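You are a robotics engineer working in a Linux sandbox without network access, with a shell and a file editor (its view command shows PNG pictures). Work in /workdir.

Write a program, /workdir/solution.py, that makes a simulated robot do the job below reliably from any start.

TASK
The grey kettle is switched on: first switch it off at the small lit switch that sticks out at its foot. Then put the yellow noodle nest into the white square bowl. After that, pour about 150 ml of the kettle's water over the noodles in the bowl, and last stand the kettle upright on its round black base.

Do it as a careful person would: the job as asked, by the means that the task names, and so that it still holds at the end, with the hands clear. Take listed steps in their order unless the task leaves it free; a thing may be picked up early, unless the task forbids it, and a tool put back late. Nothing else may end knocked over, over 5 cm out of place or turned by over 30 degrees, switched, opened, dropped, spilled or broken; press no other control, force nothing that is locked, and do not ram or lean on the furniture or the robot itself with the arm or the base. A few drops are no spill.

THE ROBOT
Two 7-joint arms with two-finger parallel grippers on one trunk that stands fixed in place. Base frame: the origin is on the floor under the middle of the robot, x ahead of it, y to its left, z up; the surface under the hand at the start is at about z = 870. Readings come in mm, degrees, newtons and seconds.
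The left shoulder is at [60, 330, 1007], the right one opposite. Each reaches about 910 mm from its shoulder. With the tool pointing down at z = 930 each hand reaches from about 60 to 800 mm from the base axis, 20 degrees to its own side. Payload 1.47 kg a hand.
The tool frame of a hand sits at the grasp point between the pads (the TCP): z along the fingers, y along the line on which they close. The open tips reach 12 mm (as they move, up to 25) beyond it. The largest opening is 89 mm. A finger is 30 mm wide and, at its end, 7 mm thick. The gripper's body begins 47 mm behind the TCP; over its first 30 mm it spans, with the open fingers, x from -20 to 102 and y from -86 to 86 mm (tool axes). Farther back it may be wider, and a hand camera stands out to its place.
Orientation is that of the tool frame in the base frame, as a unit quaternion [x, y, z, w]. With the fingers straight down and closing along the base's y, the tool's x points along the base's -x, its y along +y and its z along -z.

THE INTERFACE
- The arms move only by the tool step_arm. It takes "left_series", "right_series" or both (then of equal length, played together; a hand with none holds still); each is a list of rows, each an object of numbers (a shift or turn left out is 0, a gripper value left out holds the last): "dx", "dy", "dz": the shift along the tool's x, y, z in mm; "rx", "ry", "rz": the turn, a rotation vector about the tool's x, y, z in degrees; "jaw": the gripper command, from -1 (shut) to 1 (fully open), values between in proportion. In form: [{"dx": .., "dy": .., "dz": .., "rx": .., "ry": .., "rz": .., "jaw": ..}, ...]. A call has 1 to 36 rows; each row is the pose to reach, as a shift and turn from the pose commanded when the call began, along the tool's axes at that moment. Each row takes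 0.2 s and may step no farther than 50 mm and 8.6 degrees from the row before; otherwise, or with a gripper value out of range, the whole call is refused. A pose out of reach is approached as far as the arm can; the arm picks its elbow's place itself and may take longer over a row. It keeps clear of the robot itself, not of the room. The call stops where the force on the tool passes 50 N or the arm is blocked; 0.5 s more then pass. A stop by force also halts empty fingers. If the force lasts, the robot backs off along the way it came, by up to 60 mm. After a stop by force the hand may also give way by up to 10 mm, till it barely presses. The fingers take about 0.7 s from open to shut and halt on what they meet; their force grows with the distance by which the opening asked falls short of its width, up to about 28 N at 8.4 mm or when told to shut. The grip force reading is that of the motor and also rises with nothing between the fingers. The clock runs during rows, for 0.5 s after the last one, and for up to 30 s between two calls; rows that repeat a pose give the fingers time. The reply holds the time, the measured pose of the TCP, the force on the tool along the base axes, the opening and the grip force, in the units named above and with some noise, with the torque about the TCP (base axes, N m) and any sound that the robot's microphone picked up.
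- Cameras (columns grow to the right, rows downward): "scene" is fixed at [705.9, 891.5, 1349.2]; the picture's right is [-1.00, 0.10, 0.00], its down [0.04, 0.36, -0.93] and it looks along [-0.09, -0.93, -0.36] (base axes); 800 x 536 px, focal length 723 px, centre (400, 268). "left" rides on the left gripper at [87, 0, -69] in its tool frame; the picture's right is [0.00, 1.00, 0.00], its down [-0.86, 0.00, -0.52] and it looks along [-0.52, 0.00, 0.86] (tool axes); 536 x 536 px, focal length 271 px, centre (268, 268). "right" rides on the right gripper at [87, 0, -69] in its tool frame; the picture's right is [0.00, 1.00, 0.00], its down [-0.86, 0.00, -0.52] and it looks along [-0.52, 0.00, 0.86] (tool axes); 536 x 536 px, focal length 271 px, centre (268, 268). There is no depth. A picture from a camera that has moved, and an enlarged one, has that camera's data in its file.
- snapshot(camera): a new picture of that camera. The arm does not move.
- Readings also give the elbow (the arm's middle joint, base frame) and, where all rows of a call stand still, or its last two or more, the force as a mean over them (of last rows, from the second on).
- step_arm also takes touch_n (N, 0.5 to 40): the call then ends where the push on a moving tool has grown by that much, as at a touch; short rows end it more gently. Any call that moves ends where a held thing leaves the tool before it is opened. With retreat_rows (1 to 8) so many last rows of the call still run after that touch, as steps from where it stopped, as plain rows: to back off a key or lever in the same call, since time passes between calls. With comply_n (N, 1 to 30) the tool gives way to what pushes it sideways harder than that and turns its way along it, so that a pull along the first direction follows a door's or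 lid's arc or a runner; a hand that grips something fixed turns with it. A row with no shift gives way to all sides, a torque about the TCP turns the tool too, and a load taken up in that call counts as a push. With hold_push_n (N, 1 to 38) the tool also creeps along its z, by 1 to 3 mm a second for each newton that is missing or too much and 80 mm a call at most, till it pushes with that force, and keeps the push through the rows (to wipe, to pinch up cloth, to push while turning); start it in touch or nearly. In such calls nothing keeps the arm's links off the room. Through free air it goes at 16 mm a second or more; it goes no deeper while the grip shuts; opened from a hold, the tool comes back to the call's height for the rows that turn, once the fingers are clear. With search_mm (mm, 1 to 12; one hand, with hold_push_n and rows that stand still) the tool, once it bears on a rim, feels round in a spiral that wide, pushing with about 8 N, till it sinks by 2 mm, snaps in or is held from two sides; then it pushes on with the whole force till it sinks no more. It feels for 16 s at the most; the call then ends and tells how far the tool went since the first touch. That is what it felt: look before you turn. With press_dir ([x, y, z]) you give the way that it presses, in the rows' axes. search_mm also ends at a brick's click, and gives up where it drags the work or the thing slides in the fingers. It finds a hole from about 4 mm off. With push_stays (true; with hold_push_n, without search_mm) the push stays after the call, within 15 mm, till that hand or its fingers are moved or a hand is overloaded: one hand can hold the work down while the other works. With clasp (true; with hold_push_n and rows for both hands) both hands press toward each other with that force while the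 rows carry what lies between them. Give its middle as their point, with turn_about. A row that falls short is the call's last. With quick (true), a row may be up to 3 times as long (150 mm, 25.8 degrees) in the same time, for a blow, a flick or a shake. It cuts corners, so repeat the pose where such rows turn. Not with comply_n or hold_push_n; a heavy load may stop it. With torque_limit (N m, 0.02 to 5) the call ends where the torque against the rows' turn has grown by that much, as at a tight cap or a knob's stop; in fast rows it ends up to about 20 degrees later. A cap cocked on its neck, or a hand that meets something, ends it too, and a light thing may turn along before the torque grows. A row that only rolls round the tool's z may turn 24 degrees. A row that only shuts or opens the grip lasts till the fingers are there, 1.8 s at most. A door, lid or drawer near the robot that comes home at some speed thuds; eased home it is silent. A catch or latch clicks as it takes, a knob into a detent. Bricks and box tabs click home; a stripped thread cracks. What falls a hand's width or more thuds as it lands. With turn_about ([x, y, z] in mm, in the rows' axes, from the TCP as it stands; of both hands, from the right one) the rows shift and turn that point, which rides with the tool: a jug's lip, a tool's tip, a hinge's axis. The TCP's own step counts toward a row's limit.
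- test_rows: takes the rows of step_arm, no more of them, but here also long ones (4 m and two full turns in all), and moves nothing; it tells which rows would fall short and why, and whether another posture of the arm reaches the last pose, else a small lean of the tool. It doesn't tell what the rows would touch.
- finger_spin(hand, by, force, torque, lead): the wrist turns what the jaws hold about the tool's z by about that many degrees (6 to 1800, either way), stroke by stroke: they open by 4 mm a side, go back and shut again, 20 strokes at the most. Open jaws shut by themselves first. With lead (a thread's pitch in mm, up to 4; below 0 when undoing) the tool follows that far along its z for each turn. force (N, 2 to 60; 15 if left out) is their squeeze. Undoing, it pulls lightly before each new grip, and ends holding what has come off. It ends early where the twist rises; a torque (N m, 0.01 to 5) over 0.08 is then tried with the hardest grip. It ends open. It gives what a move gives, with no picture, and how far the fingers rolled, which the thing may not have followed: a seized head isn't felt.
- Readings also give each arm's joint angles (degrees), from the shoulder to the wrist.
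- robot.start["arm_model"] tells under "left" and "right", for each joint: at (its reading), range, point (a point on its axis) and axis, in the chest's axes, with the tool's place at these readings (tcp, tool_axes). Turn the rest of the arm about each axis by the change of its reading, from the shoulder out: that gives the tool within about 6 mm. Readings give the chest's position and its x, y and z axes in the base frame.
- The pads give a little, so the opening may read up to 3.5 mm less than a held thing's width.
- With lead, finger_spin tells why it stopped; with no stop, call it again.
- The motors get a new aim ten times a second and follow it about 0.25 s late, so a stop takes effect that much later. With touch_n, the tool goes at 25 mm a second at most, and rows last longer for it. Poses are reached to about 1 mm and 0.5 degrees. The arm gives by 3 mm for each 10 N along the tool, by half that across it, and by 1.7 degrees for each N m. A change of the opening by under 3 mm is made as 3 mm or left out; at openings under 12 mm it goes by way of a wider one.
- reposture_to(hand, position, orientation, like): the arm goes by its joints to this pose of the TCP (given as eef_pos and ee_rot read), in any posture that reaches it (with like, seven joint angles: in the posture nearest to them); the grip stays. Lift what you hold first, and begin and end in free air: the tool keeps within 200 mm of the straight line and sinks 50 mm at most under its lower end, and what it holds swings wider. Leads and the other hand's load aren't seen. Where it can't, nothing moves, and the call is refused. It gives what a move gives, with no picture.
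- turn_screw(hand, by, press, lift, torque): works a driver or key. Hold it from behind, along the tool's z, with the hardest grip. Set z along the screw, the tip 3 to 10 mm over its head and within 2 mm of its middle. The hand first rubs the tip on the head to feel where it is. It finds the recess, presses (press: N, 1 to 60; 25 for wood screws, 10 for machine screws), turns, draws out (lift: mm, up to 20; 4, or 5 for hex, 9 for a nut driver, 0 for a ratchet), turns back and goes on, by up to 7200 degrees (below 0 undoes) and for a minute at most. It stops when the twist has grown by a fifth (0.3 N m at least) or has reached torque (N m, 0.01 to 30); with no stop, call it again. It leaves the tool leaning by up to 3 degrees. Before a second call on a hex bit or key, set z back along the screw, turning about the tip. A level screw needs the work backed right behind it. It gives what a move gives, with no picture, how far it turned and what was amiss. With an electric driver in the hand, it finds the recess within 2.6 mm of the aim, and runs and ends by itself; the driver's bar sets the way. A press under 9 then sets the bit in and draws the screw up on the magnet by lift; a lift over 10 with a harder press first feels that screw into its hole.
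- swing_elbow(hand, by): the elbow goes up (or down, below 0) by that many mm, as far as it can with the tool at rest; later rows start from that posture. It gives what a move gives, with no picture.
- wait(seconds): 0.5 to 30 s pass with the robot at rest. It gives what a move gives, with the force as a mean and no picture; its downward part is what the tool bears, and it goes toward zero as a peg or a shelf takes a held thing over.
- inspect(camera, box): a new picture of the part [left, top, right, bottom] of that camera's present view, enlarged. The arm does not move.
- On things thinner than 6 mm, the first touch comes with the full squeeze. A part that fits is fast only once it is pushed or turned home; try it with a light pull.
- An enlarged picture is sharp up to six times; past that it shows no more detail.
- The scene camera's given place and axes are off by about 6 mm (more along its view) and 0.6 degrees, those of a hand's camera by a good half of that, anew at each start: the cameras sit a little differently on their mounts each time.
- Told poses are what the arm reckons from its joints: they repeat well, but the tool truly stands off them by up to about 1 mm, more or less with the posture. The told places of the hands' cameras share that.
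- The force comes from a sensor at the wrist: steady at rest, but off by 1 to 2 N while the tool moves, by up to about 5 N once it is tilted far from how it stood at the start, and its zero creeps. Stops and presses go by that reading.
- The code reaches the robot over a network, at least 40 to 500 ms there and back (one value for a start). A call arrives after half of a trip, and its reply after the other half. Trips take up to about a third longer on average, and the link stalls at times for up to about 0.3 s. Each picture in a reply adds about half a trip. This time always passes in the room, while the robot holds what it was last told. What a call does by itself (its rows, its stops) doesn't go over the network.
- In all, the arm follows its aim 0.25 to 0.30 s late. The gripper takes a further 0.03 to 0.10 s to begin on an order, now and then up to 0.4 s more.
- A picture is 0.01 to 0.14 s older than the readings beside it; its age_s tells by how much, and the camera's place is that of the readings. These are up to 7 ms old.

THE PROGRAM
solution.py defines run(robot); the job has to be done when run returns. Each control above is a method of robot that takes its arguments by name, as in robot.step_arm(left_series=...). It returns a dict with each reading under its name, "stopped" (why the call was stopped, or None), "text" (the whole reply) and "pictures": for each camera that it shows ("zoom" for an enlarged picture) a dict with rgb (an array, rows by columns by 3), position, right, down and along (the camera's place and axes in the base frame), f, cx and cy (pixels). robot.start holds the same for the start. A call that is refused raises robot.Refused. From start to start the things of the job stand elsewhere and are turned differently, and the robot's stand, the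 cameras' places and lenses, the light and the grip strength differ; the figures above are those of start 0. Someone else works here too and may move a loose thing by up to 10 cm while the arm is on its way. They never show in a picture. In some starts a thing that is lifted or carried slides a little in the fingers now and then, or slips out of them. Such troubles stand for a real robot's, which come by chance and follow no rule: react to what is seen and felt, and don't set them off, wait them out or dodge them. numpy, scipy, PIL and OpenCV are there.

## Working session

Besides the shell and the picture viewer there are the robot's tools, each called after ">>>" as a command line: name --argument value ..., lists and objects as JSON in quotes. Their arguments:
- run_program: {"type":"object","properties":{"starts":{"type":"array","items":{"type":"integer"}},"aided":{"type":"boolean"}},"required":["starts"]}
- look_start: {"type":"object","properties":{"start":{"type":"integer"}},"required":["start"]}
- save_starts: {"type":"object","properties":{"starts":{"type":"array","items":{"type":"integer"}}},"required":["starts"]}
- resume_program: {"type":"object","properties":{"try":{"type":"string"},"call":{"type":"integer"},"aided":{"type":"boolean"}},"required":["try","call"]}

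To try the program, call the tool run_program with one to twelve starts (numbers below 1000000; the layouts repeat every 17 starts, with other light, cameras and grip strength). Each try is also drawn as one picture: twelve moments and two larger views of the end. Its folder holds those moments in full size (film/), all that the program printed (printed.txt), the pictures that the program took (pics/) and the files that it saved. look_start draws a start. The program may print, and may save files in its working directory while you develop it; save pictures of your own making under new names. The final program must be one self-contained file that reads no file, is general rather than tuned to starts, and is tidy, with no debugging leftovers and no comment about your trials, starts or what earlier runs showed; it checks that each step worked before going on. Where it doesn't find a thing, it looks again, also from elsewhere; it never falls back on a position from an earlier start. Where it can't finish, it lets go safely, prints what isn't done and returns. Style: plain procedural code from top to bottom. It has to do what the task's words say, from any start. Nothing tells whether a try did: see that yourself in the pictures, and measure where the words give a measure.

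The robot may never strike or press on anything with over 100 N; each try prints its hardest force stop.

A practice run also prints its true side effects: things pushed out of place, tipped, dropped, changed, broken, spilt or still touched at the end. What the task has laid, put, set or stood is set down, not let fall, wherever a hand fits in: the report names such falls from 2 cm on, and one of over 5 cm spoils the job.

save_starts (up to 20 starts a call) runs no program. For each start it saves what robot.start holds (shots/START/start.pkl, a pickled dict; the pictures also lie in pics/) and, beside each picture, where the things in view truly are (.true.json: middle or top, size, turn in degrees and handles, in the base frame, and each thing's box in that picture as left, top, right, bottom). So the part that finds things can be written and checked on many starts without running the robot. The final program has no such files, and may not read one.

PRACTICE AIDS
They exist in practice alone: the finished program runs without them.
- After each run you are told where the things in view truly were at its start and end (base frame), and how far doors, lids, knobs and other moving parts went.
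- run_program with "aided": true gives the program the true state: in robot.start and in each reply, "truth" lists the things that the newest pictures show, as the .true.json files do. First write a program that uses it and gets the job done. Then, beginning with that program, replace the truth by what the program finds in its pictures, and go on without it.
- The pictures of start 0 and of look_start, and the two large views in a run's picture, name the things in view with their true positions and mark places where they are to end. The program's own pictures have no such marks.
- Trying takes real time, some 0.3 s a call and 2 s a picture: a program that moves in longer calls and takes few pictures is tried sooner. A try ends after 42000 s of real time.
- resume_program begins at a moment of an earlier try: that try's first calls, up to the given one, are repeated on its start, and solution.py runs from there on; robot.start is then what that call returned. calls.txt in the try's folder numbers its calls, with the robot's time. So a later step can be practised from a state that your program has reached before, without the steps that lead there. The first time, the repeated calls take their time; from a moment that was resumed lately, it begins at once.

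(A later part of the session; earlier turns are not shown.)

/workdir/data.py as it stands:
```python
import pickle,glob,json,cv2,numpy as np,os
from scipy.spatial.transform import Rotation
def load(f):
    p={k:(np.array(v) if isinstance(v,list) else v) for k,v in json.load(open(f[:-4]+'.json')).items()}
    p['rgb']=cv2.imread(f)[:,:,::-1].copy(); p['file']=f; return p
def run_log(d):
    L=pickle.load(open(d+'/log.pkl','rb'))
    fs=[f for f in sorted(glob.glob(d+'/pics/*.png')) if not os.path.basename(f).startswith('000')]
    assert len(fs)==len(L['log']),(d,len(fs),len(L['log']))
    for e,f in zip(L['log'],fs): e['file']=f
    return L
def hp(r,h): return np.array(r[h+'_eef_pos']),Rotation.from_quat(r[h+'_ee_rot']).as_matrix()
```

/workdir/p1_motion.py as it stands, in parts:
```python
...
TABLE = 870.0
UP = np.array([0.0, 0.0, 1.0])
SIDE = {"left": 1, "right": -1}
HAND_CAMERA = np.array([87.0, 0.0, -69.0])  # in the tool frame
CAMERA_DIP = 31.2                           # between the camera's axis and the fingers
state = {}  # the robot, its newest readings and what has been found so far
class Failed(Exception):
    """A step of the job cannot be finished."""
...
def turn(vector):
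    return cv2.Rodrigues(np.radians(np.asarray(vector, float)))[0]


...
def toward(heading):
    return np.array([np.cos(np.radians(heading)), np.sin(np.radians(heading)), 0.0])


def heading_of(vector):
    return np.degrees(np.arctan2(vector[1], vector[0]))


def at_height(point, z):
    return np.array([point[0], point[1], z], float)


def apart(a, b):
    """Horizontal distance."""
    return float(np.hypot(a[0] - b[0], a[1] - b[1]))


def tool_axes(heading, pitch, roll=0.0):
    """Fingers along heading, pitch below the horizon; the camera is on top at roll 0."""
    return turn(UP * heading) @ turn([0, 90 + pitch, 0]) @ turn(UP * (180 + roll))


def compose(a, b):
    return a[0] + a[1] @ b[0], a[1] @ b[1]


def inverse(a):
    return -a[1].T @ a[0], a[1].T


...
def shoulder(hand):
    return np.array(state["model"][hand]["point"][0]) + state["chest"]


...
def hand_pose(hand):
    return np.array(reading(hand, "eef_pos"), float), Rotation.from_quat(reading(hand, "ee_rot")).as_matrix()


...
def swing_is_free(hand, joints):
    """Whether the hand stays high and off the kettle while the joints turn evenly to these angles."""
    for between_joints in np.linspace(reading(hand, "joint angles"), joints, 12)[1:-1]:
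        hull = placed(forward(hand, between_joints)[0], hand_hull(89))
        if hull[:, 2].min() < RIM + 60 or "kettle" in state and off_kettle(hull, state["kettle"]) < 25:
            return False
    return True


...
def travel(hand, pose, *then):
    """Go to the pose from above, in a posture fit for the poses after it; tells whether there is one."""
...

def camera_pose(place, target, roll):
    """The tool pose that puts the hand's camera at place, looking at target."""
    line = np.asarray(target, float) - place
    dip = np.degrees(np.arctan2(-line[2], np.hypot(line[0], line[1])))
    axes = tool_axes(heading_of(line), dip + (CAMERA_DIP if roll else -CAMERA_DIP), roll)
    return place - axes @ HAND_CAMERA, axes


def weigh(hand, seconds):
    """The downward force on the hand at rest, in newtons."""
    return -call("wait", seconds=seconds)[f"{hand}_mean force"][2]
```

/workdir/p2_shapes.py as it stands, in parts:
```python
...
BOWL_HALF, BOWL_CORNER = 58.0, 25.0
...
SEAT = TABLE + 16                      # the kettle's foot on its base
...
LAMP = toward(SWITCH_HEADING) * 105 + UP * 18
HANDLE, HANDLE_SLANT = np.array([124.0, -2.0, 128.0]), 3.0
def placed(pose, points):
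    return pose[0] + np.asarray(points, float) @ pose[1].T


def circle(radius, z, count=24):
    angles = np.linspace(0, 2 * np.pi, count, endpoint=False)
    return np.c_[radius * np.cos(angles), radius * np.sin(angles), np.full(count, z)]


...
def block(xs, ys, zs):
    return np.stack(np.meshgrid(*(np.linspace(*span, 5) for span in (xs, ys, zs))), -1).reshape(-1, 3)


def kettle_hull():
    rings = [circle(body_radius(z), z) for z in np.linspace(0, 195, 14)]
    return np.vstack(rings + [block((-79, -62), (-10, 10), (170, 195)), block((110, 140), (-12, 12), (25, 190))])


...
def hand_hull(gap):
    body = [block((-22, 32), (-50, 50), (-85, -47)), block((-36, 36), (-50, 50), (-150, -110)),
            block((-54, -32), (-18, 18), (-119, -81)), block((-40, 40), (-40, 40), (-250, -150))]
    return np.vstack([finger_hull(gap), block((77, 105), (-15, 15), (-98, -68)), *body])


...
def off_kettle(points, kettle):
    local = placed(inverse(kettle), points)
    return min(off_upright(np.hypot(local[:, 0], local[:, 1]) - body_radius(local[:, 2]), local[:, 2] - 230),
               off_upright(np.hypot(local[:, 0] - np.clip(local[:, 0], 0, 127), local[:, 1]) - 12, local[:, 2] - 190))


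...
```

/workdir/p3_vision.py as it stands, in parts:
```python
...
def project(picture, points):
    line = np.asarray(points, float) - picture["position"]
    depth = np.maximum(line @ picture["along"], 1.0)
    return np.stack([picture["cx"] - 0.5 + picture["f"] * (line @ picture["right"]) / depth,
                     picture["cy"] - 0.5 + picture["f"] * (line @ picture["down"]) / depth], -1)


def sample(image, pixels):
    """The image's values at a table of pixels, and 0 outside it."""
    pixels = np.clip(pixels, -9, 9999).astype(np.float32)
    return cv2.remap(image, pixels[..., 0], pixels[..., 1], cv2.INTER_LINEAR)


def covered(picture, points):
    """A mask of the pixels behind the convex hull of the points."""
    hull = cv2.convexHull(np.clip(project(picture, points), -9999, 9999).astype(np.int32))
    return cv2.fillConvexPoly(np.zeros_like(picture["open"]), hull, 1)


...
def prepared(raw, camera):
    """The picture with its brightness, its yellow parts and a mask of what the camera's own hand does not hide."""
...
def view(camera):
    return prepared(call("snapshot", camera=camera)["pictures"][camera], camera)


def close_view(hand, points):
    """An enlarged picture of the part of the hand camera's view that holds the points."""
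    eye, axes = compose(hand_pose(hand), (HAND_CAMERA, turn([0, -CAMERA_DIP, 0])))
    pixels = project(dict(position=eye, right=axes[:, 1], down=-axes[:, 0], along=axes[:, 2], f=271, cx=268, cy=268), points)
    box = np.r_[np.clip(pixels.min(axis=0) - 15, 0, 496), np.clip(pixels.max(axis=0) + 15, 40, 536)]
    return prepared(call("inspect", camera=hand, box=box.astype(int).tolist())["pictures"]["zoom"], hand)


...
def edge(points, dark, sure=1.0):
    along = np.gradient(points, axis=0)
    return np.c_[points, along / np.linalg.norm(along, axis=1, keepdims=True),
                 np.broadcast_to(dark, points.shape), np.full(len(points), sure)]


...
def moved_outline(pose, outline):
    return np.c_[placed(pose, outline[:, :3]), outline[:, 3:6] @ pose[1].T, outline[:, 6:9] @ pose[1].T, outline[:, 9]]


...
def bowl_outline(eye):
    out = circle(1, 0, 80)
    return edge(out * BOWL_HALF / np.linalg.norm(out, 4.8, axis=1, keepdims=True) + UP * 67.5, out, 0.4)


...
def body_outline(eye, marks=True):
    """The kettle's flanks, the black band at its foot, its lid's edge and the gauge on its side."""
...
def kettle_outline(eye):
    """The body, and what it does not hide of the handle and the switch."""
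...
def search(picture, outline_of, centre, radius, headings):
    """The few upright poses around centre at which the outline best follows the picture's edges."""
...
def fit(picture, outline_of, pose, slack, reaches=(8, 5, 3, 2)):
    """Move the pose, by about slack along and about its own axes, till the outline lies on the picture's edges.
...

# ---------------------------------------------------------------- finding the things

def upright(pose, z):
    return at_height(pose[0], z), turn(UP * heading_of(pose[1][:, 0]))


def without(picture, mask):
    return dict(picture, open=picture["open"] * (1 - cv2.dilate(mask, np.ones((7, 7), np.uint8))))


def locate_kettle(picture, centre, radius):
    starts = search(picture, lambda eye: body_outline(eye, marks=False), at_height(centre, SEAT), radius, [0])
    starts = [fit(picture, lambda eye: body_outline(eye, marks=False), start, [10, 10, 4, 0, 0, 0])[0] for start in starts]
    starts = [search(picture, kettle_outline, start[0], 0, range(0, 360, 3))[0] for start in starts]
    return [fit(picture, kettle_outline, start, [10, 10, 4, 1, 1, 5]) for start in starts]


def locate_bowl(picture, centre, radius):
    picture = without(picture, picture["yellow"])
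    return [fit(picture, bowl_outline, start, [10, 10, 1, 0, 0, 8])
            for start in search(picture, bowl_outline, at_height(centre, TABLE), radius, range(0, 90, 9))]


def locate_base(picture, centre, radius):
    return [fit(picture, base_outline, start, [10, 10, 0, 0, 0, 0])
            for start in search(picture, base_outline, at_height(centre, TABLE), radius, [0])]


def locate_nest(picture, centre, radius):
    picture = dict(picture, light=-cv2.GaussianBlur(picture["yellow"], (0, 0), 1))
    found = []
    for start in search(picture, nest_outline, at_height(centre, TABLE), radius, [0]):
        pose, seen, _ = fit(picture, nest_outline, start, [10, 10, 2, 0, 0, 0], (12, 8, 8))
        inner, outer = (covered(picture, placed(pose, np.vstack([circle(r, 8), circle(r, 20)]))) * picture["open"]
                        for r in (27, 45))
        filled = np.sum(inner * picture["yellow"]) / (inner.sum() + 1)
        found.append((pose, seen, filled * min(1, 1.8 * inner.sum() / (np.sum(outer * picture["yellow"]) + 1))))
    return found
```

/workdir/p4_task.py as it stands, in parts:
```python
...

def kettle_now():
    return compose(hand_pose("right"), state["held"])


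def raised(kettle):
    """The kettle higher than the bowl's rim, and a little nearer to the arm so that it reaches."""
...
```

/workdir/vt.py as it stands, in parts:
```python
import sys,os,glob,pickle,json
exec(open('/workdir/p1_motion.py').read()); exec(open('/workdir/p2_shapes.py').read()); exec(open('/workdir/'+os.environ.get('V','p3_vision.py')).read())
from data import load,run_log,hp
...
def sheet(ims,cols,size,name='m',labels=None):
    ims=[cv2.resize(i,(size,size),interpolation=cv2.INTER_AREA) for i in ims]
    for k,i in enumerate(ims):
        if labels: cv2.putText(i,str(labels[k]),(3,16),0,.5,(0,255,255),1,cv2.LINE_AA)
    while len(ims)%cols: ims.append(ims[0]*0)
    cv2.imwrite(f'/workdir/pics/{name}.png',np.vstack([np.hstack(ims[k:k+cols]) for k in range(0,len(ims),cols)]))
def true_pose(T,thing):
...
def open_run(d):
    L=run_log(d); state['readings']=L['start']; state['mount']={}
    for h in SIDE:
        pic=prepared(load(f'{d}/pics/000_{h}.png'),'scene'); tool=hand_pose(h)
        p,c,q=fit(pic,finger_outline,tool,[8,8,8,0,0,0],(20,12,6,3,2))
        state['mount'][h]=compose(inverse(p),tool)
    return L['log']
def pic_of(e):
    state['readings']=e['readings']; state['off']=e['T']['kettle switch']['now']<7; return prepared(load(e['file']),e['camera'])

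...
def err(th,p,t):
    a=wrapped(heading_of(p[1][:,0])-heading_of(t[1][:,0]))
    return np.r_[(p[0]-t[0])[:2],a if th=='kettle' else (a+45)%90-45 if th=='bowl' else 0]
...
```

View /workdir/pics/m.png

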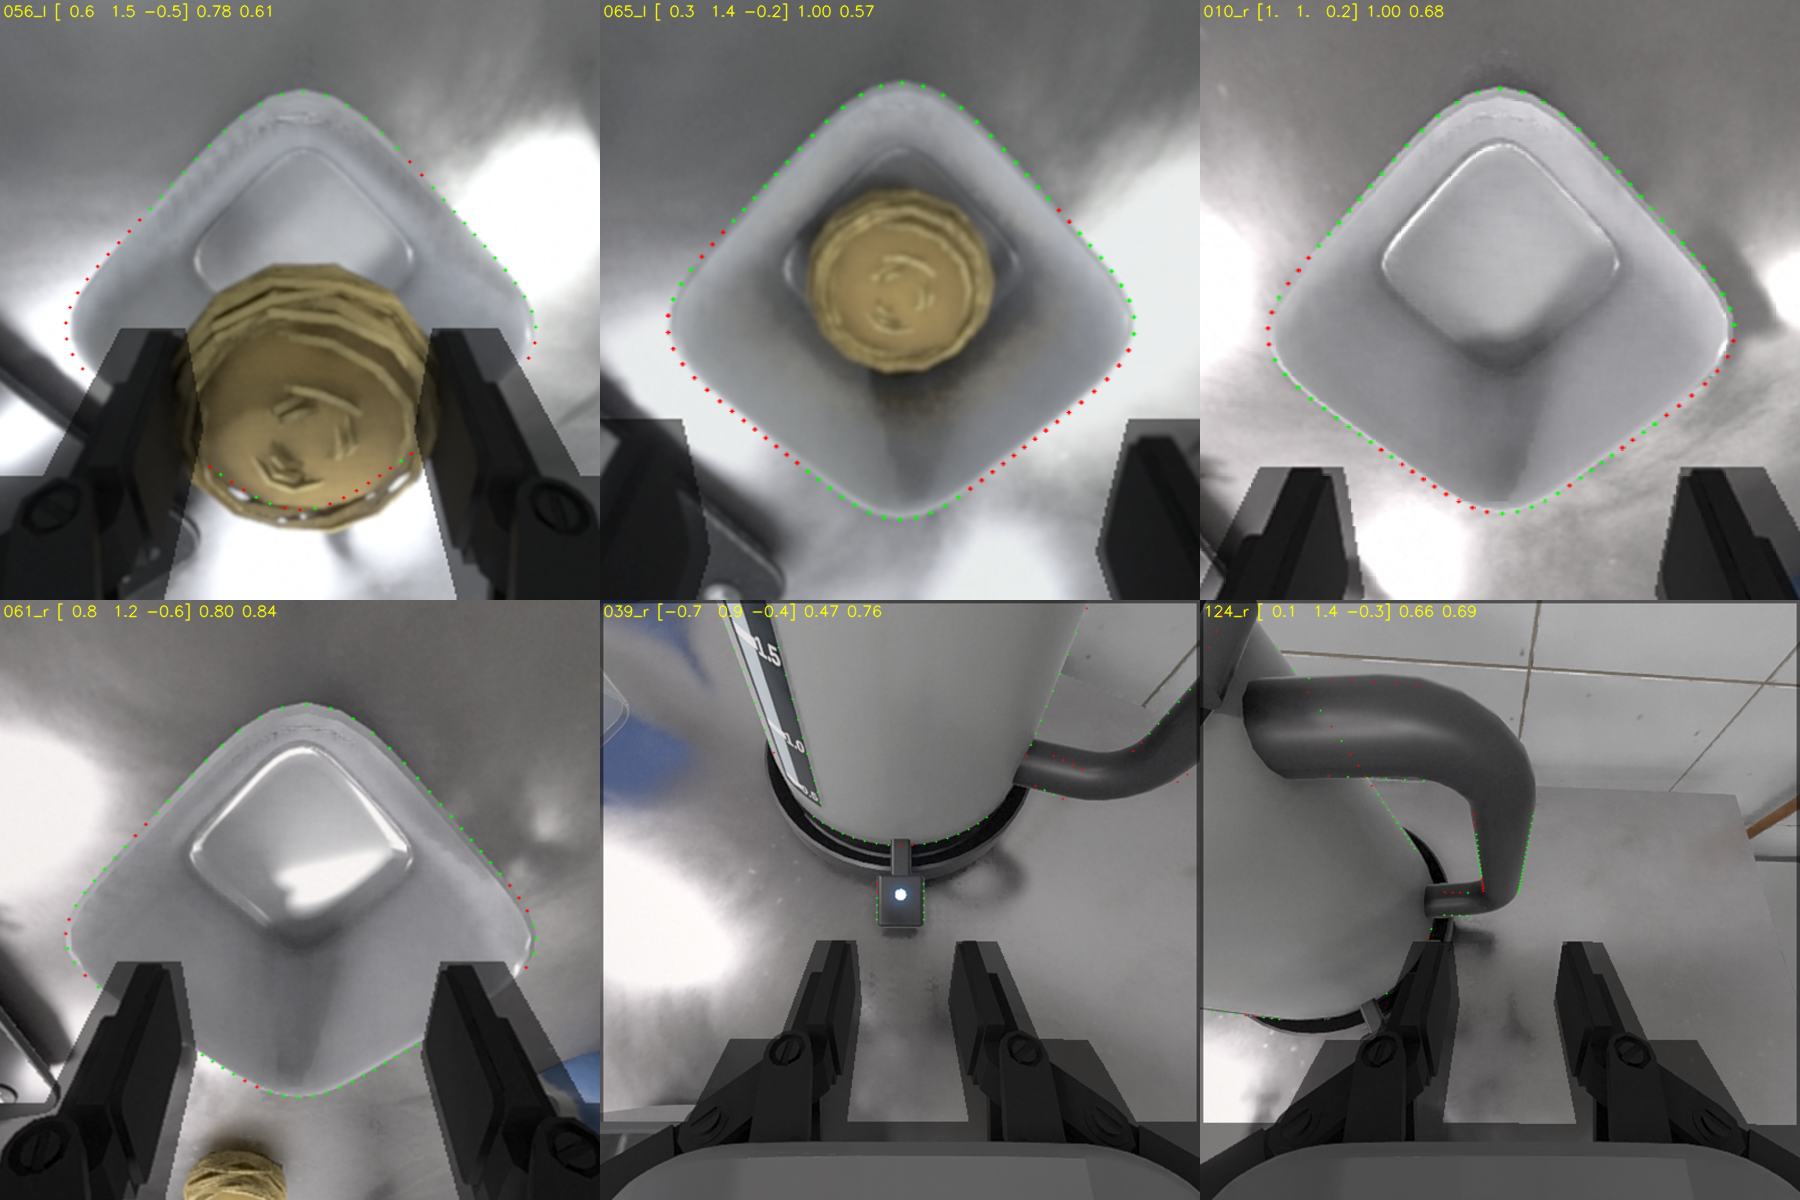

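```bash
cd /workdir && cat > t5.py <<'EOF'
exec(open('vt.py').read())
data=[]
for d in sorted(glob.glob('runs/01[2-6]*')):
    try: L=open_run(d)
    except Exception as e: print(d,'skip',repr(e)[:50]); continue
    for e in L:
        if 'zoom' in e['file'] or e['camera']=='scene' or e['held'] is not None: continue
        pic=pic_of(e); t=true_pose(e['T'],'bowl')
        if fit(pic,bowl_outline,t,[10,10,1,0,0,8])[1]>.45: data.append((pic,t))
print(len(data))
for R,n,z,sure in ((58,4.8,67.5,.4),(57.4,4.8,67.5,.4),(57,4.8,67.5,.4),(57.4,4.8,67.5,.2),(57.4,4.5,67.5,.4),(57.4,5.1,67.5,.4),(57.4,4.8,66.5,.4),(57.,4.8,68.5,.4)):
    def o(eye):
        out = circle(1, 0, 80)
        return edge(out * R / np.linalg.norm(out, n, axis=1, keepdims=True) + UP * z, out, sure)
    Q=[];E=[]
    for pic,t in data:
        p,s,q=fit(without(pic,pic['yellow']),o,t,[10,10,1,0,0,8]); Q.append(q); E.append(np.abs(err('bowl',p,t)))
    print(R,n,z,sure,(np.percentile(Q,[0,10,25,50])*100).round(),np.mean(E,0),np.max(E,0))
EOF
python3 t5.py
cat > t6.py <<'EOF'
exec(open('vt.py').read())
ims=[];lab=[]
for d in sorted(glob.glob('runs/01[2-6]*')):
    try: L=open_run(d)
    except Exception as e: continue
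    for e in L:
        if 'lamp_is_lit' not in e['who']: continue
        pic=pic_of(e); t=true_pose(e['T'],'kettle')
        im=cv2.imread(e['file']); c=project(pic,placed(t,LAMP)); r=6*pic['f']/np.linalg.norm(placed(t,LAMP)-pic['position'])
        cv2.circle(im,tuple(int(v) for v in c),int(r),(0,255,0),1); ims.append(im); lab.append(f"{d[5:]} {e['T']['kettle switch']['now']:.0f}")
print(ims[0].shape)
sheet(ims[:32],8,220,labels=lab)
EOF
python3 t6.py
```

```text
runs/015_start10 skip FileNotFoundError(2, 'No such file or directory')
35
58 4.8 67.5 0.4 [42. 57. 67. 81.] [1.2 1.6 0.4] [3.7 3.4 2.5]
57.4 4.8 67.5 0.4 [61. 76. 81. 86.] [1.6 1.5 0.4] [3.2 4.1 0.8]
57 4.8 67.5 0.4 [43. 63. 78. 84.] [2.  1.2 0.4] [3.7 4.1 1.1]
57.4 4.8 67.5 0.2 [56. 80. 84. 88.] [1.5 1.4 0.4] [3.1 3.8 0.8]
57.4 4.5 67.5 0.4 [48. 69. 75. 84.] [1.7 1.3 0.4] [3.3 3.8 0.8]
57.4 5.1 67.5 0.4 [64. 77. 83. 85.] [1.6 1.5 0.4] [3.1 4.1 0.7]
57.4 4.8 66.5 0.4 [51. 63. 78. 85.] [1.6 1.4 0.4] [3.4 3.8 0.8]
57.0 4.8 68.5 0.4 [52. 71. 77. 84.] [1.9 1.3 0.4] [3.4 4.  1. ]
(536, 536, 3)
```

View /workdir/pics/m.png

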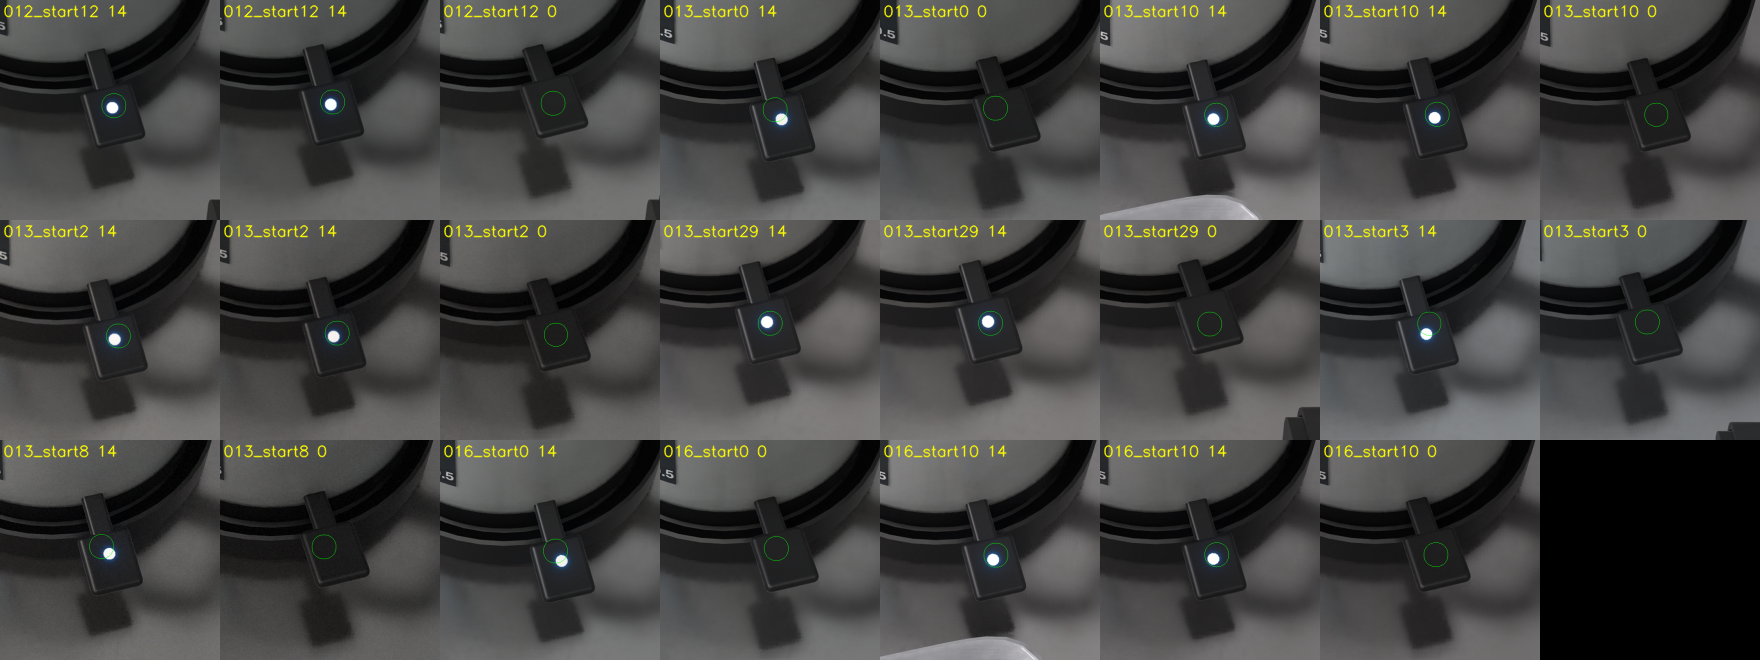

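```bash
cd /workdir && cp p3_vision.py old_p3.py && cp p4_task.py old_p4.py && python3 - <<'EOF'
s=open('p3_vision.py').read()
s=s.replace("return edge(out * BOWL_HALF / np.linalg.norm(out, 4.8, axis=1, keepdims=True) + UP * 67.5, out, 0.4)","return edge(out * (BOWL_HALF - 0.6) / np.linalg.norm(out, 5, axis=1, keepdims=True) + UP * 67.5, out, 0.25)")
i=s.index("# ---------------------------------------------------------------- finding the things")
s=s[:i]+'''# ---------------------------------------------------------------- finding the things

COUNTER = np.array([580.0, 50.0, TABLE])  # the middle of the work space
NEAR, ANYWHERE = 170, 450                 # search radii
VIEWS = ((-5, 290), (20, 290), (0, 150), (-30, 290), (0, 0))  # turn from the shoulder's line, distance back


def without(picture, mask):
    return dict(picture, open=picture["open"] * (1 - cv2.dilate(mask, np.ones((7, 7), np.uint8))))


def without_kettle(picture):
    return without(picture, covered(picture, placed(kettle_now(), kettle_hull())))


def locate_kettle(picture, guess, centre, radius):
    def plain_body(eye):
        return body_outline(eye, marks=False)

    starts = search(picture, plain_body, at_height(centre, SEAT), radius, [0])
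    starts = [fit(picture, plain_body, start, [10, 10, 4, 0, 0, 0])[0] for start in starts]
    starts = [search(picture, kettle_outline, start[0], 0, range(0, 360, 3))[0] for start in starts]
    return [fit(picture, kettle_outline, start, [10, 10, 4, 1, 1, 5]) for start in [guess] + starts]


def locate_bowl(picture, guess, centre, radius):
    picture = without(without_kettle(picture) if "held" in state else picture, picture["yellow"])
    starts = search(picture, bowl_outline, centre, radius, range(0, 90, 9))
    return [fit(picture, bowl_outline, start, [10, 10, 1, 0, 0, 8]) for start in [guess] + starts]


def locate_base(picture, guess, centre, radius):
    picture = without_kettle(picture)
    starts = search(picture, base_outline, centre, radius, [0])
    return [fit(picture, base_outline, start, [10, 10, 0, 0, 0, 0]) for start in [guess] + starts]


def locate_nest(picture, guess, centre, radius):
    picture = dict(picture, light=-cv2.GaussianBlur(picture["yellow"], (0, 0), 1))
    found = []
    for start in [guess] + search(picture, nest_outline, centre, radius, [0]):
        pose, seen, _ = fit(picture, nest_outline, start, [10, 10, 2, 0, 0, 0], (12, 8, 8))
        inner, outer = (covered(picture, placed(pose, np.vstack([circle(r, 8), circle(r, 20)]))) * picture["open"]
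                        for r in (27, 45))
        filled = np.sum(inner * picture["yellow"]) / (inner.sum() + 1)
        found.append((pose, seen, filled * min(1, 1.8 * inner.sum() / (np.sum(outer * picture["yellow"]) + 1))))
    return found


def spot(picture, thing, radius=NEAR, doubt=0.5):
    """Note where the thing stands, if the picture shows it; a weaker match will do where it stood before."""
    locate = {"kettle": locate_kettle, "bowl": locate_bowl, "base": locate_base, "nest": locate_nest}[thing]
    old = state[thing]
    found = locate(picture, old, COUNTER if radius == ANYWHERE else at_height(old[0], TABLE), radius)
    pose, seen, quality = max(found, key=lambda match: (match[2] - 0.3) * np.sqrt(match[1]) if match[1] > 0.35 else -1)
    if seen <= 0.35 or quality < doubt - 0.12 * (apart(pose[0], old[0]) < 6):
        return False
    state[thing] = at_height(pose[0], old[0][2]), turn(UP * heading_of(pose[1][:, 0]))
    return True


def survey():
    """Measure the hand cameras' mounts by the fingers that they see, and find the things roughly."""
    pictures = state["robot"].start["pictures"]
    for hand in SIDE:
        tool = hand_pose(hand)
        picture = prepared(pictures[hand], None)
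        fingers, _, quality = fit(picture, finger_outline, tool, [8, 8, 8, 0, 0, 0], (20, 12, 6, 3, 2))
        if quality > 0.3:
            state["mount"][hand] = compose(inverse(fingers), tool)
    picture = prepared(pictures["scene"], "scene")
    for thing, z in (("kettle", SEAT), ("bowl", TABLE), ("nest", TABLE)):
        state[thing] = at_height(COUNTER, z), np.eye(3)
        spot(picture, thing, ANYWHERE, doubt=0.35)


def go_to_view(hand, point, offset, back):
    """Bring the hand's camera high over the counter, back mm short of the point; tells whether it got there."""
    heading = heading_of(point - shoulder(hand)) - offset * SIDE[hand]
    pose = camera_pose(at_height(point - toward(heading) * back, TABLE + 370), heading,
                       np.degrees(np.arctan2(330, back)) + 13)
    return off_kettle(placed(pose, hand_hull(89)), kettle_now()) > 30 and travel(hand, pose)


def overlook(hand, thing):
    """Find the thing from one place after another, helped by the scene camera if the first does not show it."""
    for number, (offset, back) in enumerate(VIEWS * 2):
        if number == 1:
            spot(view("scene"), thing, ANYWHERE, doubt=0.35)
        if number == len(VIEWS):
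            state[thing] = at_height(COUNTER, state[thing][0][2]), state[thing][1]
        if go_to_view(hand, state[thing][0], offset, back):
            picture = view(hand)
            if spot(picture, thing) or spot(picture, thing, ANYWHERE, doubt=0.6):
                return
    raise Failed(f"the {thing} is nowhere to be seen")


def find(thing, hand):
    if not spot(view(hand), thing):
        overlook(hand, thing)


def stands_still(thing, hand):
    """Look at the thing again; tells whether it is where it was, and the hand too."""
    old = state[thing]
    if spot(view(hand), thing):
        return apart(old[0], state[thing][0]) < 12
    overlook(hand, thing)
    return False


def lamp_is_lit(hand):
    lamp = placed(state["kettle"], LAMP)
    picture = close_view(hand, lamp + block((-25, 25), (-25, 25), (-10, 10)))
    patch = cv2.GaussianBlur(picture["rgb"][..., 2], (0, 0), 2)[covered(picture, lamp + circle(8, 0)) > 0]
    return patch.max() > max(130, 1.8 * np.median(patch))


def crowding(picture, point, heading):
    """How much of the counter under the open fingers is dark or coloured, and so may be some other thing."""
    feet = np.vstack([block((-18, 18), (44 * side, 60 * side), (0, 15)) for side in (1, -1)])
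    colours, around = (sample(picture["rgb"], project(picture, points)[None])[0]
                       for points in (placed((point, turn(UP * heading)), feet), point + circle(70, 0, 60)))
    blue_or_red = (colours[:, 2] > 1.4 * colours[:, 0]) | (colours[:, 0] > 2 * colours[:, 1])
    return float(np.mean(blue_or_red | (colours.mean(axis=1) < 0.45 * np.median(around.mean(axis=1)))))


def check_grip():
    """Measure with the left camera how the kettle sits in the right hand, since it may have slid."""
    def about_handle(eye):
        return moved_outline((-HANDLE, np.eye(3)), kettle_outline(eye + HANDLE))

    picture = close_view("left", placed(kettle_now(), kettle_hull() * 1.15 - UP * 15))
    handle = compose(kettle_now(), (HANDLE, np.eye(3)))
    slips = [(np.zeros(3), turn(spin)) for spin in np.vstack([np.zeros(3), np.eye(3) * 7, np.eye(3) * -7])]
    found = [fit(picture, about_handle, compose(handle, slip), [3, 4, 8, 4, 2, 4], (24, 14, 8, 4, 3))
             for slip in slips + [(-UP * 15, np.eye(3))]]
    pose, _, quality = max(found, key=lambda match: match[2])
    if quality > 0.4:
        state["held"] = compose(inverse(hand_pose("right")), compose(pose, (-HANDLE, np.eye(3))))
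'''
open('p3_vision.py','w').write(s)

s=open('p1_motion.py').read()
i=s.index("def camera_pose"); j=s.index("def weigh")
s=s[:i]+'''def camera_pose(place, heading, dip, roll=0):
    """The tool pose that puts the hand's camera at place, looking along heading and dip below the horizon."""
    axes = tool_axes(heading, dip + (CAMERA_DIP if roll else -CAMERA_DIP), roll)
    return place - axes @ HAND_CAMERA, axes


'''+s[j:]
s=s.replace('''or "kettle" in state and off_kettle(hull, state["kettle"]) < 25:''','''or off_kettle(hull, kettle_now()) < 25:''')
open('p1_motion.py','w').write(s)
s=open('p2_shapes.py').read()
s+='''

def kettle_now():
    return compose(hand_pose("right"), state["held"]) if "held" in state else state["kettle"]
'''
open('p2_shapes.py','w').write(s)
EOF
sed -n 125,225p runs/016_start10/dev.txt | cut -c1-210
```

```text
114 snapshot left ['view', 'find']
115 177.5 follow<move<move_kettle r p=[ 658.8 -252.4 1141.4] F=[ -0.2  -0.3 -13.7] T=[-42 -16   9] gap=22.8/28 q=-8,-3,26,114,-78,42,39 slip=[-4.4  1.6  2.7][ 0.4  1.4 -0.4]
116 179.4 follow<settle<move_kettle r p=[ 659.2 -255.  1141. ] F=[  0.   -0.5 -13.2] T=[-37  -7   8] gap=22.8/28 q=-8,-3,26,115,-79,42,39 slip=[-4.   1.6  2.1][ 0.3  1.2 -0.2]
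117 inspect left ['view', 'check_grip']
118 snapshot right ['view', 'check_grip']
119 inspect left ['view', 'find']
120 snapshot left ['view', 'find']
121 181.8 follow<move<move_kettle r p=[ 658.6 -254.7 1142.4] F=[  0.   -0.6 -13.4] T=[-37  -7   9] gap=22.8/28 q=-8,-3,26,114,-79,44,38 slip=[ 0.4  0.2 -0.4][ 0.1  0.2 -0.2]
122 182.9 follow<settle<move_kettle r p=[ 658.7 -254.2 1142.4] F=[  0.1  -0.7 -13.5] T=[-35  -6  10] gap=22.8/28 q=-8,-3,26,114,-79,44,38 slip=[ 0.4  0.1 -0.3][ 0.   0.1 -0.3]
123 187.7 weigh<pour<run r p=[ 658.7 -254.2 1142.4] F=[ -0.1  -0.6 -13.4] T=[-34  -5  11] gap=22.8/28 q=-8,-3,26,114,-79,44,38 slip=[ 0.4  0.1 -0.3][ 0.   0.1 -0.3]
124 190.4 weigh<run_water<pour r p=[ 658.7 -254.2 1142.4] F=[ -0.   -0.6 -13.4] T=[-34  -5  10] gap=22.8/27 q=-8,-3,26,114,-79,44,38 slip=[ 0.4  0.1 -0.3][ 0.   0.1 -0.3]
125 191.9 follow<run_water<pour r p=[ 658.6 -250.8 1142.6] F=[ -0.1  -0.8 -13.4] T=[-35 -12  12] gap=22.8/29 q=-8,-2,26,114,-80,44,38 slip=[-0.1 -0.4 -0.1][-0.2  0.3 -0.1]
126 194.2 weigh<run_water<pour r p=[ 658.7 -250.7 1142.7] F=[  0.   -0.7 -13.3] T=[-30  -5  11] gap=22.8/28 q=-8,-2,26,114,-80,44,38 slip=[-0.  -0.3 -0.4][-0.3  0.3 -0.3]
DEV 52.0 51.8 6
127 195.6 follow<run_water<pour r p=[ 657.7 -246.8 1142.3] F=[  0.1  -0.8 -13.2] T=[-23  -3  10] gap=22.8/28 q=-7,-2,27,114,-82,47,38 slip=[-0.4 -0.4  0.1][-0.2  0.3 -0.1]
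128 197.8 weigh<run_water<pour r p=[ 657.7 -246.8 1142.3] F=[  0.1  -0.7 -13.2] T=[-24  -4   8] gap=22.8/28 q=-7,-2,27,114,-82,47,38 slip=[-0.4 -0.4  0.1][-0.2  0.3 -0.1]
DEV 54.0 53.9 18
129 200.0 follow<run_water<pour r p=[ 657.9 -242.6 1140.9] F=[  0.1  -0.8 -13.3] T=[-21  -4   6] gap=22.8/28 q=-7,-1,28,114,-84,49,39 slip=[-0.  -0.2  0. ][-0.   0.1 -0.1]
130 202.3 weigh<run_water<pour r p=[ 657.9 -242.6 1140.8] F=[  0.4  -0.6 -13.3] T=[-19  -3   7] gap=22.8/28 q=-7,-1,28,114,-84,49,39 slip=[-0.3 -0.2  0.4][-0.1  0.3 -0.2]
DEV 56.0 56.1 6
131 203.6 follow<run_water<pour r p=[ 656.8 -237.3 1140.2] F=[ -0.   -0.7 -13.5] T=[-14  -6  11] gap=22.8/28 q=-6,-1,28,114,-85,51,39 slip=[ 0.1 -0.2  0.2][-0.2  0.2 -0.3]
132 205.9 weigh<run_water<pour r p=[ 656.7 -237.3 1140.3] F=[ -0.2  -0.6 -13.5] T=[-17  -7   9] gap=22.8/28 q=-6,-1,28,114,-85,51,39 slip=[-0.3 -0.   0.4][-0.2  0.3 -0.4]
DEV 58.0 58.0 -7
133 207.2 follow<run_water<pour r p=[ 657.4 -232.1 1140.3] F=[  0.1  -0.7 -13.5] T=[-12  -5  10] gap=22.8/28 q=-5,0,29,114,-87,53,39 slip=[-0.9 -0.1  0.7][ 0.   0.5 -0.1]
134 209.5 weigh<run_water<pour r p=[ 657.4 -232.  1140.2] F=[  0.1  -0.6 -13.5] T=[-11  -3  11] gap=22.8/28 q=-5,0,29,114,-87,54,39 slip=[-0.5 -1.   0.3][-0.3  0.3 -0.1]
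DEV 60.0 60.0 -9
135 210.8 follow<run_water<pour r p=[ 656.2 -227.5 1138.7] F=[ -0.1  -0.8 -13.2] T=[-4  0 12] gap=22.8/28 q=-4,1,30,114,-88,56,39 slip=[-0.7 -0.4  0.4][-0.   0.5  0.1]
136 213.1 weigh<run_water<pour r p=[ 656.4 -227.8 1139.4] F=[ -0.1  -1.  -13.4] T=[-4 -4 16] gap=22.8/28 q=-4,1,30,114,-88,56,39 slip=[-0.6 -0.3  0.3][-0.2  0.3 -0.2]
DEV 62.0 62.0 3
137 214.4 follow<run_water<pour r p=[ 656.2 -222.2 1137.4] F=[ -0.1  -0.6 -13.4] T=[ 1 -5 14] gap=22.8/28 q=-4,2,30,114,-90,57,38 slip=[-0.8 -0.1  0.8][-0.   0.4 -0.1]
138 216.7 weigh<run_water<pour r p=[ 655.7 -222.  1138.2] F=[  0.   -0.6 -13.6] T=[ 0 -6 13] gap=22.8/27 q=-4,1,30,114,-90,57,38 slip=[-0.4  0.4  0.5][-0.1  0.3 -0.5]
DEV 64.0 63.9 -19
139 218.1 follow<run_water<pour r p=[ 655.8 -216.7 1137.1] F=[  0.1  -0.8 -13.2] T=[ 5 -3 16] gap=22.8/28 q=-3,3,31,113,-92,60,39 slip=[-0.7  0.   0.7][-0.1  0.3 -0.2]
140 220.3 weigh<run_water<pour r p=[ 655.7 -217.  1137.1] F=[ -0.2  -0.9 -13.3] T=[ 7 -2 17] gap=22.8/28 q=-3,3,31,113,-91,60,39 slip=[-0.8 -0.6  0.5][-0.3  0.5 -0.1]
DEV 66.0 66.1 15
141 221.7 follow<run_water<pour r p=[ 655.5 -211.2 1135.3] F=[ -0.1  -0.8 -13.5] T=[10 -4 14] gap=22.8/28 q=-2,4,31,113,-92,62,38 slip=[-1.3  0.2  0.9][ 0.1  0.6 -0.2]
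142 223.9 weigh<run_water<pour r p=[ 655.4 -210.9 1135.2] F=[ -0.1  -0.8 -13.4] T=[10 -4 16] gap=22.8/28 q=-2,4,31,113,-92,62,38 slip=[-1.  -0.8  0.5][-0.3  0.5 -0.1]
DEV 68.0 67.9 -3
143 225.3 follow<run_water<pour r p=[ 654.1 -205.3 1134.2] F=[ -0.   -0.7 -13.2] T=[16 -1  9] gap=22.8/28 q=-1,5,32,113,-94,64,38 slip=[-1.1 -0.2  0.8][-0.1  0.5 -0. ]
144 227.5 weigh<run_water<pour r p=[ 654.1 -205.3 1134.1] F=[  0.1  -0.8 -13.2] T=[17  0 10] gap=22.8/28 q=-1,5,32,113,-94,64,38 slip=[-1.  -0.2  0.9][-0.1  0.5 -0. ]
DEV 70.0 70.1 23
145 228.8 follow<run_water<pour r p=[ 654.4 -202.5 1132.9] F=[  0.   -0.8 -13.4] T=[20 -2 14] gap=22.8/28 q=-1,5,32,113,-95,65,38 slip=[-1.2 -0.   1.1][-0.2  0.6 -0.2]
146 231.1 weigh<run_water<pour r p=[ 654.3 -202.5 1133.1] F=[  0.   -0.9 -13.3] T=[18 -3 15] gap=22.8/29 q=-1,5,32,113,-95,65,38 slip=[-1.4  0.1  1. ][-0.2  0.6 -0.2]
DEV 71.0 70.8 6
147 232.4 follow<run_water<pour r p=[ 654.1 -196.6 1136.5] F=[  0.3  -0.7 -13.2] T=[24  0 11] gap=22.8/28 q=0,6,32,113,-96,67,37 slip=[-0.7 -0.3  1.2][-0.2  0.4 -0.1]
148 234.7 weigh<run_water<pour r p=[ 654.1 -196.5 1136.5] F=[  0.3  -0.8 -13.1] T=[24  1  9] gap=22.8/28 q=0,6,32,113,-96,67,37 slip=[-0.9 -0.5  1.4][-0.2  0.5 -0.1]
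DEV 73.0 73.2 31
149 236.0 follow<run_water<pour r p=[ 653.9 -193.3 1138.2] F=[ -0.1  -1.  -13.4] T=[24 -2  9] gap=22.8/28 q=1,6,33,112,-96,69,36 slip=[-1.4 -0.8  1.3][-0.2  0.6 -0. ]
      ~ noodle nest [647. -68. 890.   0.   2.] 72.0
150 238.3 weigh<run_water<pour r p=[ 653.5 -192.9 1138.7] F=[ -0.   -0.6 -13.1] T=[27  1  8] gap=22.8/28 q=1,6,33,112,-96,69,36 slip=[-1.8 -0.4  0.7][-0.2  0.6 -0. ]
DEV 74.0 74.0 30
151 239.6 follow<run_water<pour r p=[ 653.6 -190.3 1139.6] F=[  0.   -0.5 -13.6] T=[25 -5  5] gap=22.8/28 q=1,7,33,112,-97,70,36 slip=[-1.2  0.1  1.4][-0.1  0.6 -0.3]
      ~ noodle nest [639. -60. 889.   0. 180.] 102.0
152 241.9 weigh<run_water<pour r p=[ 653.6 -190.4 1139.6] F=[  0.1  -0.3 -13.7] T=[24 -4  8] gap=22.8/28 q=1,7,33,112,-97,70,36 slip=[-1.3  0.1  1.5][-0.1  0.6 -0.3]
DEV 75.0 75.1 -25
153 243.2 follow<run_water<pour r p=[ 652.7 -183.5 1142.8] F=[  0.   -0.7 -13.3] T=[30 -4 11] gap=22.8/28 q=2,7,33,111,-98,71,35 slip=[-1.7 -0.2  1.6][-0.1  0.9 -0.2]
154 245.4 weigh<run_water<pour r p=[ 652.7 -183.6 1142.9] F=[  0.   -0.7 -13.2] T=[31 -2  9] gap=22.8/28 q=2,7,33,111,-98,71,35 slip=[-1.8  0.2  1.6][-0.1  0.8 -0.3]
DEV 77.0 76.9 21
155 246.8 follow<run_water<pour r p=[ 652.7 -181.  1143.8] F=[  0.1  -0.9 -12.8] T=[36  4 15] gap=22.8/28 q=2,8,33,111,-98,72,34 slip=[-1.3 -0.2  1.3][-0.1  0.6 -0.2]
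156 249.0 weigh<run_water<pour r p=[ 652.7 -181.  1143.9] F=[  0.1  -1.  -12.6] T=[34  1 13] gap=22.8/27 q=2,8,33,111,-98,72,34 slip=[-1.4 -0.2  1.3][-0.1  0.6 -0.2]
DEV 78.0 78.0 88
157 250.4 follow<run_water<pour r p=[ 652.1 -177.7 1145.6] F=[  0.2  -0.7 -12.6] T=[34 -2 11] gap=22.8/28 q=3,8,34,111,-99,74,33 slip=[-1.2 -0.6  1.3][-0.3  0.6 -0.1]
158 252.6 weigh<run_water<pour r p=[ 652.1 -177.6 1145.8] F=[  0.1  -0.7 -12.7] T=[33 -4 10] gap=22.8/28 q=3,8,34,111,-99,74,33 slip=[-1.4 -1.1  1.3][-0.4  0.6  0.1]
      ~ noodle nest [645. -63. 894.   0. 178.] 102.0
DEV 79.0 79.2 75
159 254.7 follow<run_water<pour r p=[ 651.8 -173.7 1146.7] F=[  0.1  -1.  -12.3] T=[37  0 15] gap=22.8/28 q=3,9,34,110,-99,75,33 slip=[-1.5 -0.8  1.5][-0.2  0.6 -0.1]
      ~ noodle nest [646. -64. 896.   0. 177.] 102.0
160 257.0 weigh<run_water<pour r p=[ 651.9 -173.9 1146.7] F=[  0.2  -1.  -12.3] T=[36 -1 12] gap=22.8/28 q=3,9,34,110,-99,75,33 slip=[-2.  -0.4  1.7][-0.   0.8 -0.2]
      ~ noodle nest [649. -63. 898.   0. 178.] 103.0
DEV 80.0 79.9 112
161 258.3 follow<run_water<pour r p=[ 651.7 -172.8 1146.4] F=[  0.   -0.7 -12.1] T=[35 -1 11] gap=22.8/28 q=3,9,34,111,-100,74,33 slip=[-1.2 -0.5  1.7][-0.4  0.7 -0.4]
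      ~ noodle nest [649. -68. 899.   0. 178.] 103.0
162 260.6 weigh<run_water<pour r p=[ 651.7 -172.9 1146.5] F=[  0.   -0.7 -12.2] T=[36  0 10] gap=22.8/28 q=3,9,34,111,-100,74,33 slip=[-1.1 -0.6  1.4][-0.4  0.6 -0.5]
      ~ noodle nest [647. -68. 900.   0. 180.] 110.0
DEV 80.5 80.3 127
163 261.9 follow<run_water<pour r p=[ 652.2 -171.3 1148.6] F=[  0.2  -0.7 -12.2] T=[33 -7  8] gap=22.8/28 q=4,9,34,110,-100,76,32 slip=[-1.7  0.4  2.1][ 0.1  0.8 -0.2]
      ~ noodle nest [649. -69. 900.   0. 178.] 110.0
164 264.2 weigh<run_water<pour r p=[ 652.2 -171.3 1148.7] F=[  0.4  -0.8 -12.3] T=[32 -8 10] gap=22.8/28 q=4,9,34,110,-100,76,32 slip=[-1.8  0.4  2.1][ 0.1  0.8 -0.2]
      ~ noodle nest [643. -70. 902.   0. 179.] 110.0
DEV 81.0 81.0 108
165 265.5 follow<run_water<pour r p=[ 651.3 -167.3 1149.6] F=[  0.3  -0.9 -11.7] T=[40  2 10] gap=22.8/28 q=4,10,34,110,-100,77,32 slip=[-1.6 -0.4  1.8][-0.1  0.7 -0.1]
      ~ noodle nest [642. -74. 903.   0. 178.] 109.0
166 267.8 weigh<run_water<pour r p=[ 651.3 -167.4 1149.7] F=[  0.3  -0.9 -11.6] T=[40  4 13] gap=22.8/28 q=4,10,34,110,-100,77,32 slip=[-1.5 -0.4  1.8][-0.2  0.6 -0.3]
      ~ noodle nest [644. -72. 904.   0. 180.] 104.0
DEV 82.0 82.1 183
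167 271.1 follow<move<move_kettle r p=[ 657.8 -254.5 1142.3] F=[  0.   -0.3 -11.7] T=[-30 -20   9] gap=22.8/28 q=-7,-3,25,115,-79,43,38 slip=[-0.5 -0.3  0.8][-0.4  0.5 -0.4]
      ~ noodle nest [643. -75. 905.   0. 180.] 103.0
168 272.2 follow<settle<move_kettle r p=[ 659.5 -255.5 1141.8] F=[ -0.2   0.  -11.8] T=[-33 -11   4] gap=22.8/28 q=-7,-2,25,114,-78,44,38 slip=[-0.9  0.4  1.3][ 0.1  0.7 -0.3]
169 276.9 weigh<pour<run r p=[ 659.  -255.5 1141.4] F=[ -0.2  -0.3 -11.5] T=[-31  -7   8] gap=22.8/28 q=-7,-3,25,114,-78,44,38 slip=[-0.8 -0.3  0.4][-0.3  0.4 -0.4]
DEV poured 195.71865443425077 82.0
170 284.5 follow<move<move_kettle r p=[ 661.3 -276.9 1114.3] F=[  0.1  -0.4 -11.7] T=[-114  -12    5] gap=23.1/28 q=-3,-5,8,122,-9,14,6 slip=[ 2.5  0.8 -1.4][ 0.2 -0.2 -0.4]
171 285.6 follow<settle<move_kettle r p=[ 660.2 -277.5 1113.4] F=[ -0.2  -0.5 -11.4] T=[-112  -12    7] gap=23.1/28 q=-3,-5,8,123,-8,13,6 slip=[ 2.9  0.9 -1.6][ 0.  -0.3 -0.6]
172 inspect left ['view', 'find']
173 snapshot left ['view', 'find']
174 293.6 follow<move<move_kettle r p=[ 860.2 -126.3 1044.1] F=[  0.1  -0.5 -11.6] T=[-109   -3    6] gap=23.1/28 q=14,45,4,60,-35,31,37 slip=[ 3.4  1.6 -2. ][ 0.1 -0.6 -0.9]
175 294.8 follow<settle<move_kettle r p=[ 857.6 -125.1 1042.1] F=[ -0.2  -0.5 -11.1] T=[-109    4    9] gap=23.1/28 q=15,45,3,61,-36,31,39 slip=[ 2.9  1.5 -1.6][ 0.2 -0.2 -0.8]
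176 inspect left ['view', 'check_grip']
177 snapshot right ['view', 'check_grip']
178 inspect left ['view', 'find']
179 snapshot left ['view', 'find']
180 297.6 follow<move<move_kettle r p=[ 859.4 -124.6 1029.8] F=[  0.5  -1.4 -11.2] T=[-108   -5    9] gap=23.1/28 q=14,45,4,62,-35,29,38 slip=[-0.1 -0.5  0.2][-0.1 -0.1 -0. ]
```

```bash
cd /workdir && cat runs/018_start10/printed.txt | cut -c1-300 | head -40; tail -30 runs/018_start10/solution.py; sed -n 225,250p runs/016_start10/dev.txt | cut -c1-230
```

```text
0 -13.6 -13.48 -13.48 -13.49 -13.49 -13.48 | 0.0 0.24 0.22 0.25 0.21 0.21
1 -13.4 -13.44 -13.45 -13.42 -13.44 -13.45 | -0.1 -0.01 -0.03 0.0 0.0 0.0
2 -13.7 -13.27 -13.28 -13.29 -13.35 -13.38 | 0.0 0.06 0.06 0.06 0.09 0.04
3 -13.2 -13.23 -13.23 -13.22 -13.24 -13.23 | 0.3 0.22 0.26 0.27 0.25 0.27
4 -12.8 -12.88 -12.89 -12.87 -12.87 -12.87 | 0.2 0.32 0.34 0.34 0.34 0.31
5 -13.3 -13.34 -13.35 -13.35 -13.36 -13.38 | 0.3 0.2 0.19 0.2 0.23 0.25
6 -13.3 -13.62 -13.62 -13.59 -13.6 -13.59 | 0.2 0.2 0.2 0.22 0.2 0.19
7 -13.2 -13.3 -13.39 -13.37 -13.35 -13.34 | 0.3 0.34 0.34 0.32 0.32 0.31
8 -14.0 -12.97 -12.97 -12.95 -12.94 -12.92 | 0.5 0.2 0.21 0.21 0.22 0.21
9 -13.3 -13.35 -13.35 -13.35 -13.34 -13.3 | 0.3 0.35 0.35 0.34 0.36 0.37
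10 -13.6 -13.06 -13.09 -13.12 -13.14 -13.13 | 0.6 0.15 0.13 0.12 0.12 0.12
11 -12.8 -13.07 -13.04 -13.04 -13.02 -12.98 | 0.3 0.34 0.34 0.35 0.35 0.36
import numpy as np, time
def run(robot):
    for k in range(12):
        s=1 if k%2==0 else -1
        row=dict(dx=2.0*s) if k<6 else dict(rx=1.5*s,dy=2.0*s)
        r=robot.step_arm(right_series=[row],left_series=[row])
        v=[(r['right_contact_force'][2],r['left_contact_force'][2])]
        for w in (0.5,1,1,2,3):
            r=robot.wait(seconds=w); v.append((r['right_mean force'][2],r['left_mean force'][2]))
        v=np.array(v); print(k,*v[:,0],'|',*v[:,1])
180 297.6 follow<move<move_kettle r p=[ 859.4 -124.6 1029.8] F=[  0.5  -1.4 -11.2] T=[-108   -5    9] gap=23.1/28 q=14,45,4,62,-35,29,38 slip=[-0.1 -0.5  0.2][-0.1 -0.1 -0. ]
181 298.8 follow<settle<move_kettle r p=[ 858.9 -122.1 1029.7] F=[ -0.1  -0.7 -11.4] T=[-110   -2   10] gap=23.1/28 q=14,46,4,62,-35,29,39 slip=[-0.8  0.4  0.5][ 0.1  0.2 -0.1]
182 301.9 follow<feel<return_kettle r p=[ 858.7 -123.  1014.3] F=[ 1.2 -0.4 -4.1] T=[-76 -11  -1] gap=23.1/28 q=14,46,3,64,-36,26,40 slip=[-0.3  0.4  0.4][-0.3 -0.4 -0. ]
183 305.1 follow<set_gap<leave_handle r p=[ 857.9 -124.1 1010.8] F=[-0.  -0.5 -1. ] T=[ 3 -2  6] gap=45.5/0 q=14,46,2,64,-36,26,40 slip=[-3.7  1.9  4.1][ 0.  -0.3  0. ]
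184 308.7 follow<move<leave_handle r p=[ 708.4 -117.5 1056.5] F=[ 0.  -0.7 -0.1] T=[5 0 9] gap=45.5/0 q=24,14,-5,104,-48,21,57
      ~ kettle switch [765. -54. 908.   0.   0.] 
      ~ kettle [861. -30. 984.   0.   0.] -90.0
      ~ kettle lid [ 862.   -2. 1085.   -0.    0.] 
185 inspect right ['view', 'find']
186 snapshot right ['view', 'find']
187 313.0 swing<park<run l p=[ 399.9  370.3 1169.7] F=[0.1 0.1 0.4] T=[-3  2  0] gap=88.9/0 q=-7,-44,-2,129,4,70,-14
188 314.5 follow<move<park r p=[ 683.8 -126.2 1110.5] F=[ 0.1  0.  -0.2] T=[-2 -2  1] gap=45.5/0 q=24,6,-3,106,-41,26,50
189 316.9 swing<park<run r p=[ 399.8 -370.2 1170. ] F=[ 0.  -0.3  0. ] T=[2 0 5] gap=45.5/0 q=-7,-44,-2,129,5,70,-15
```

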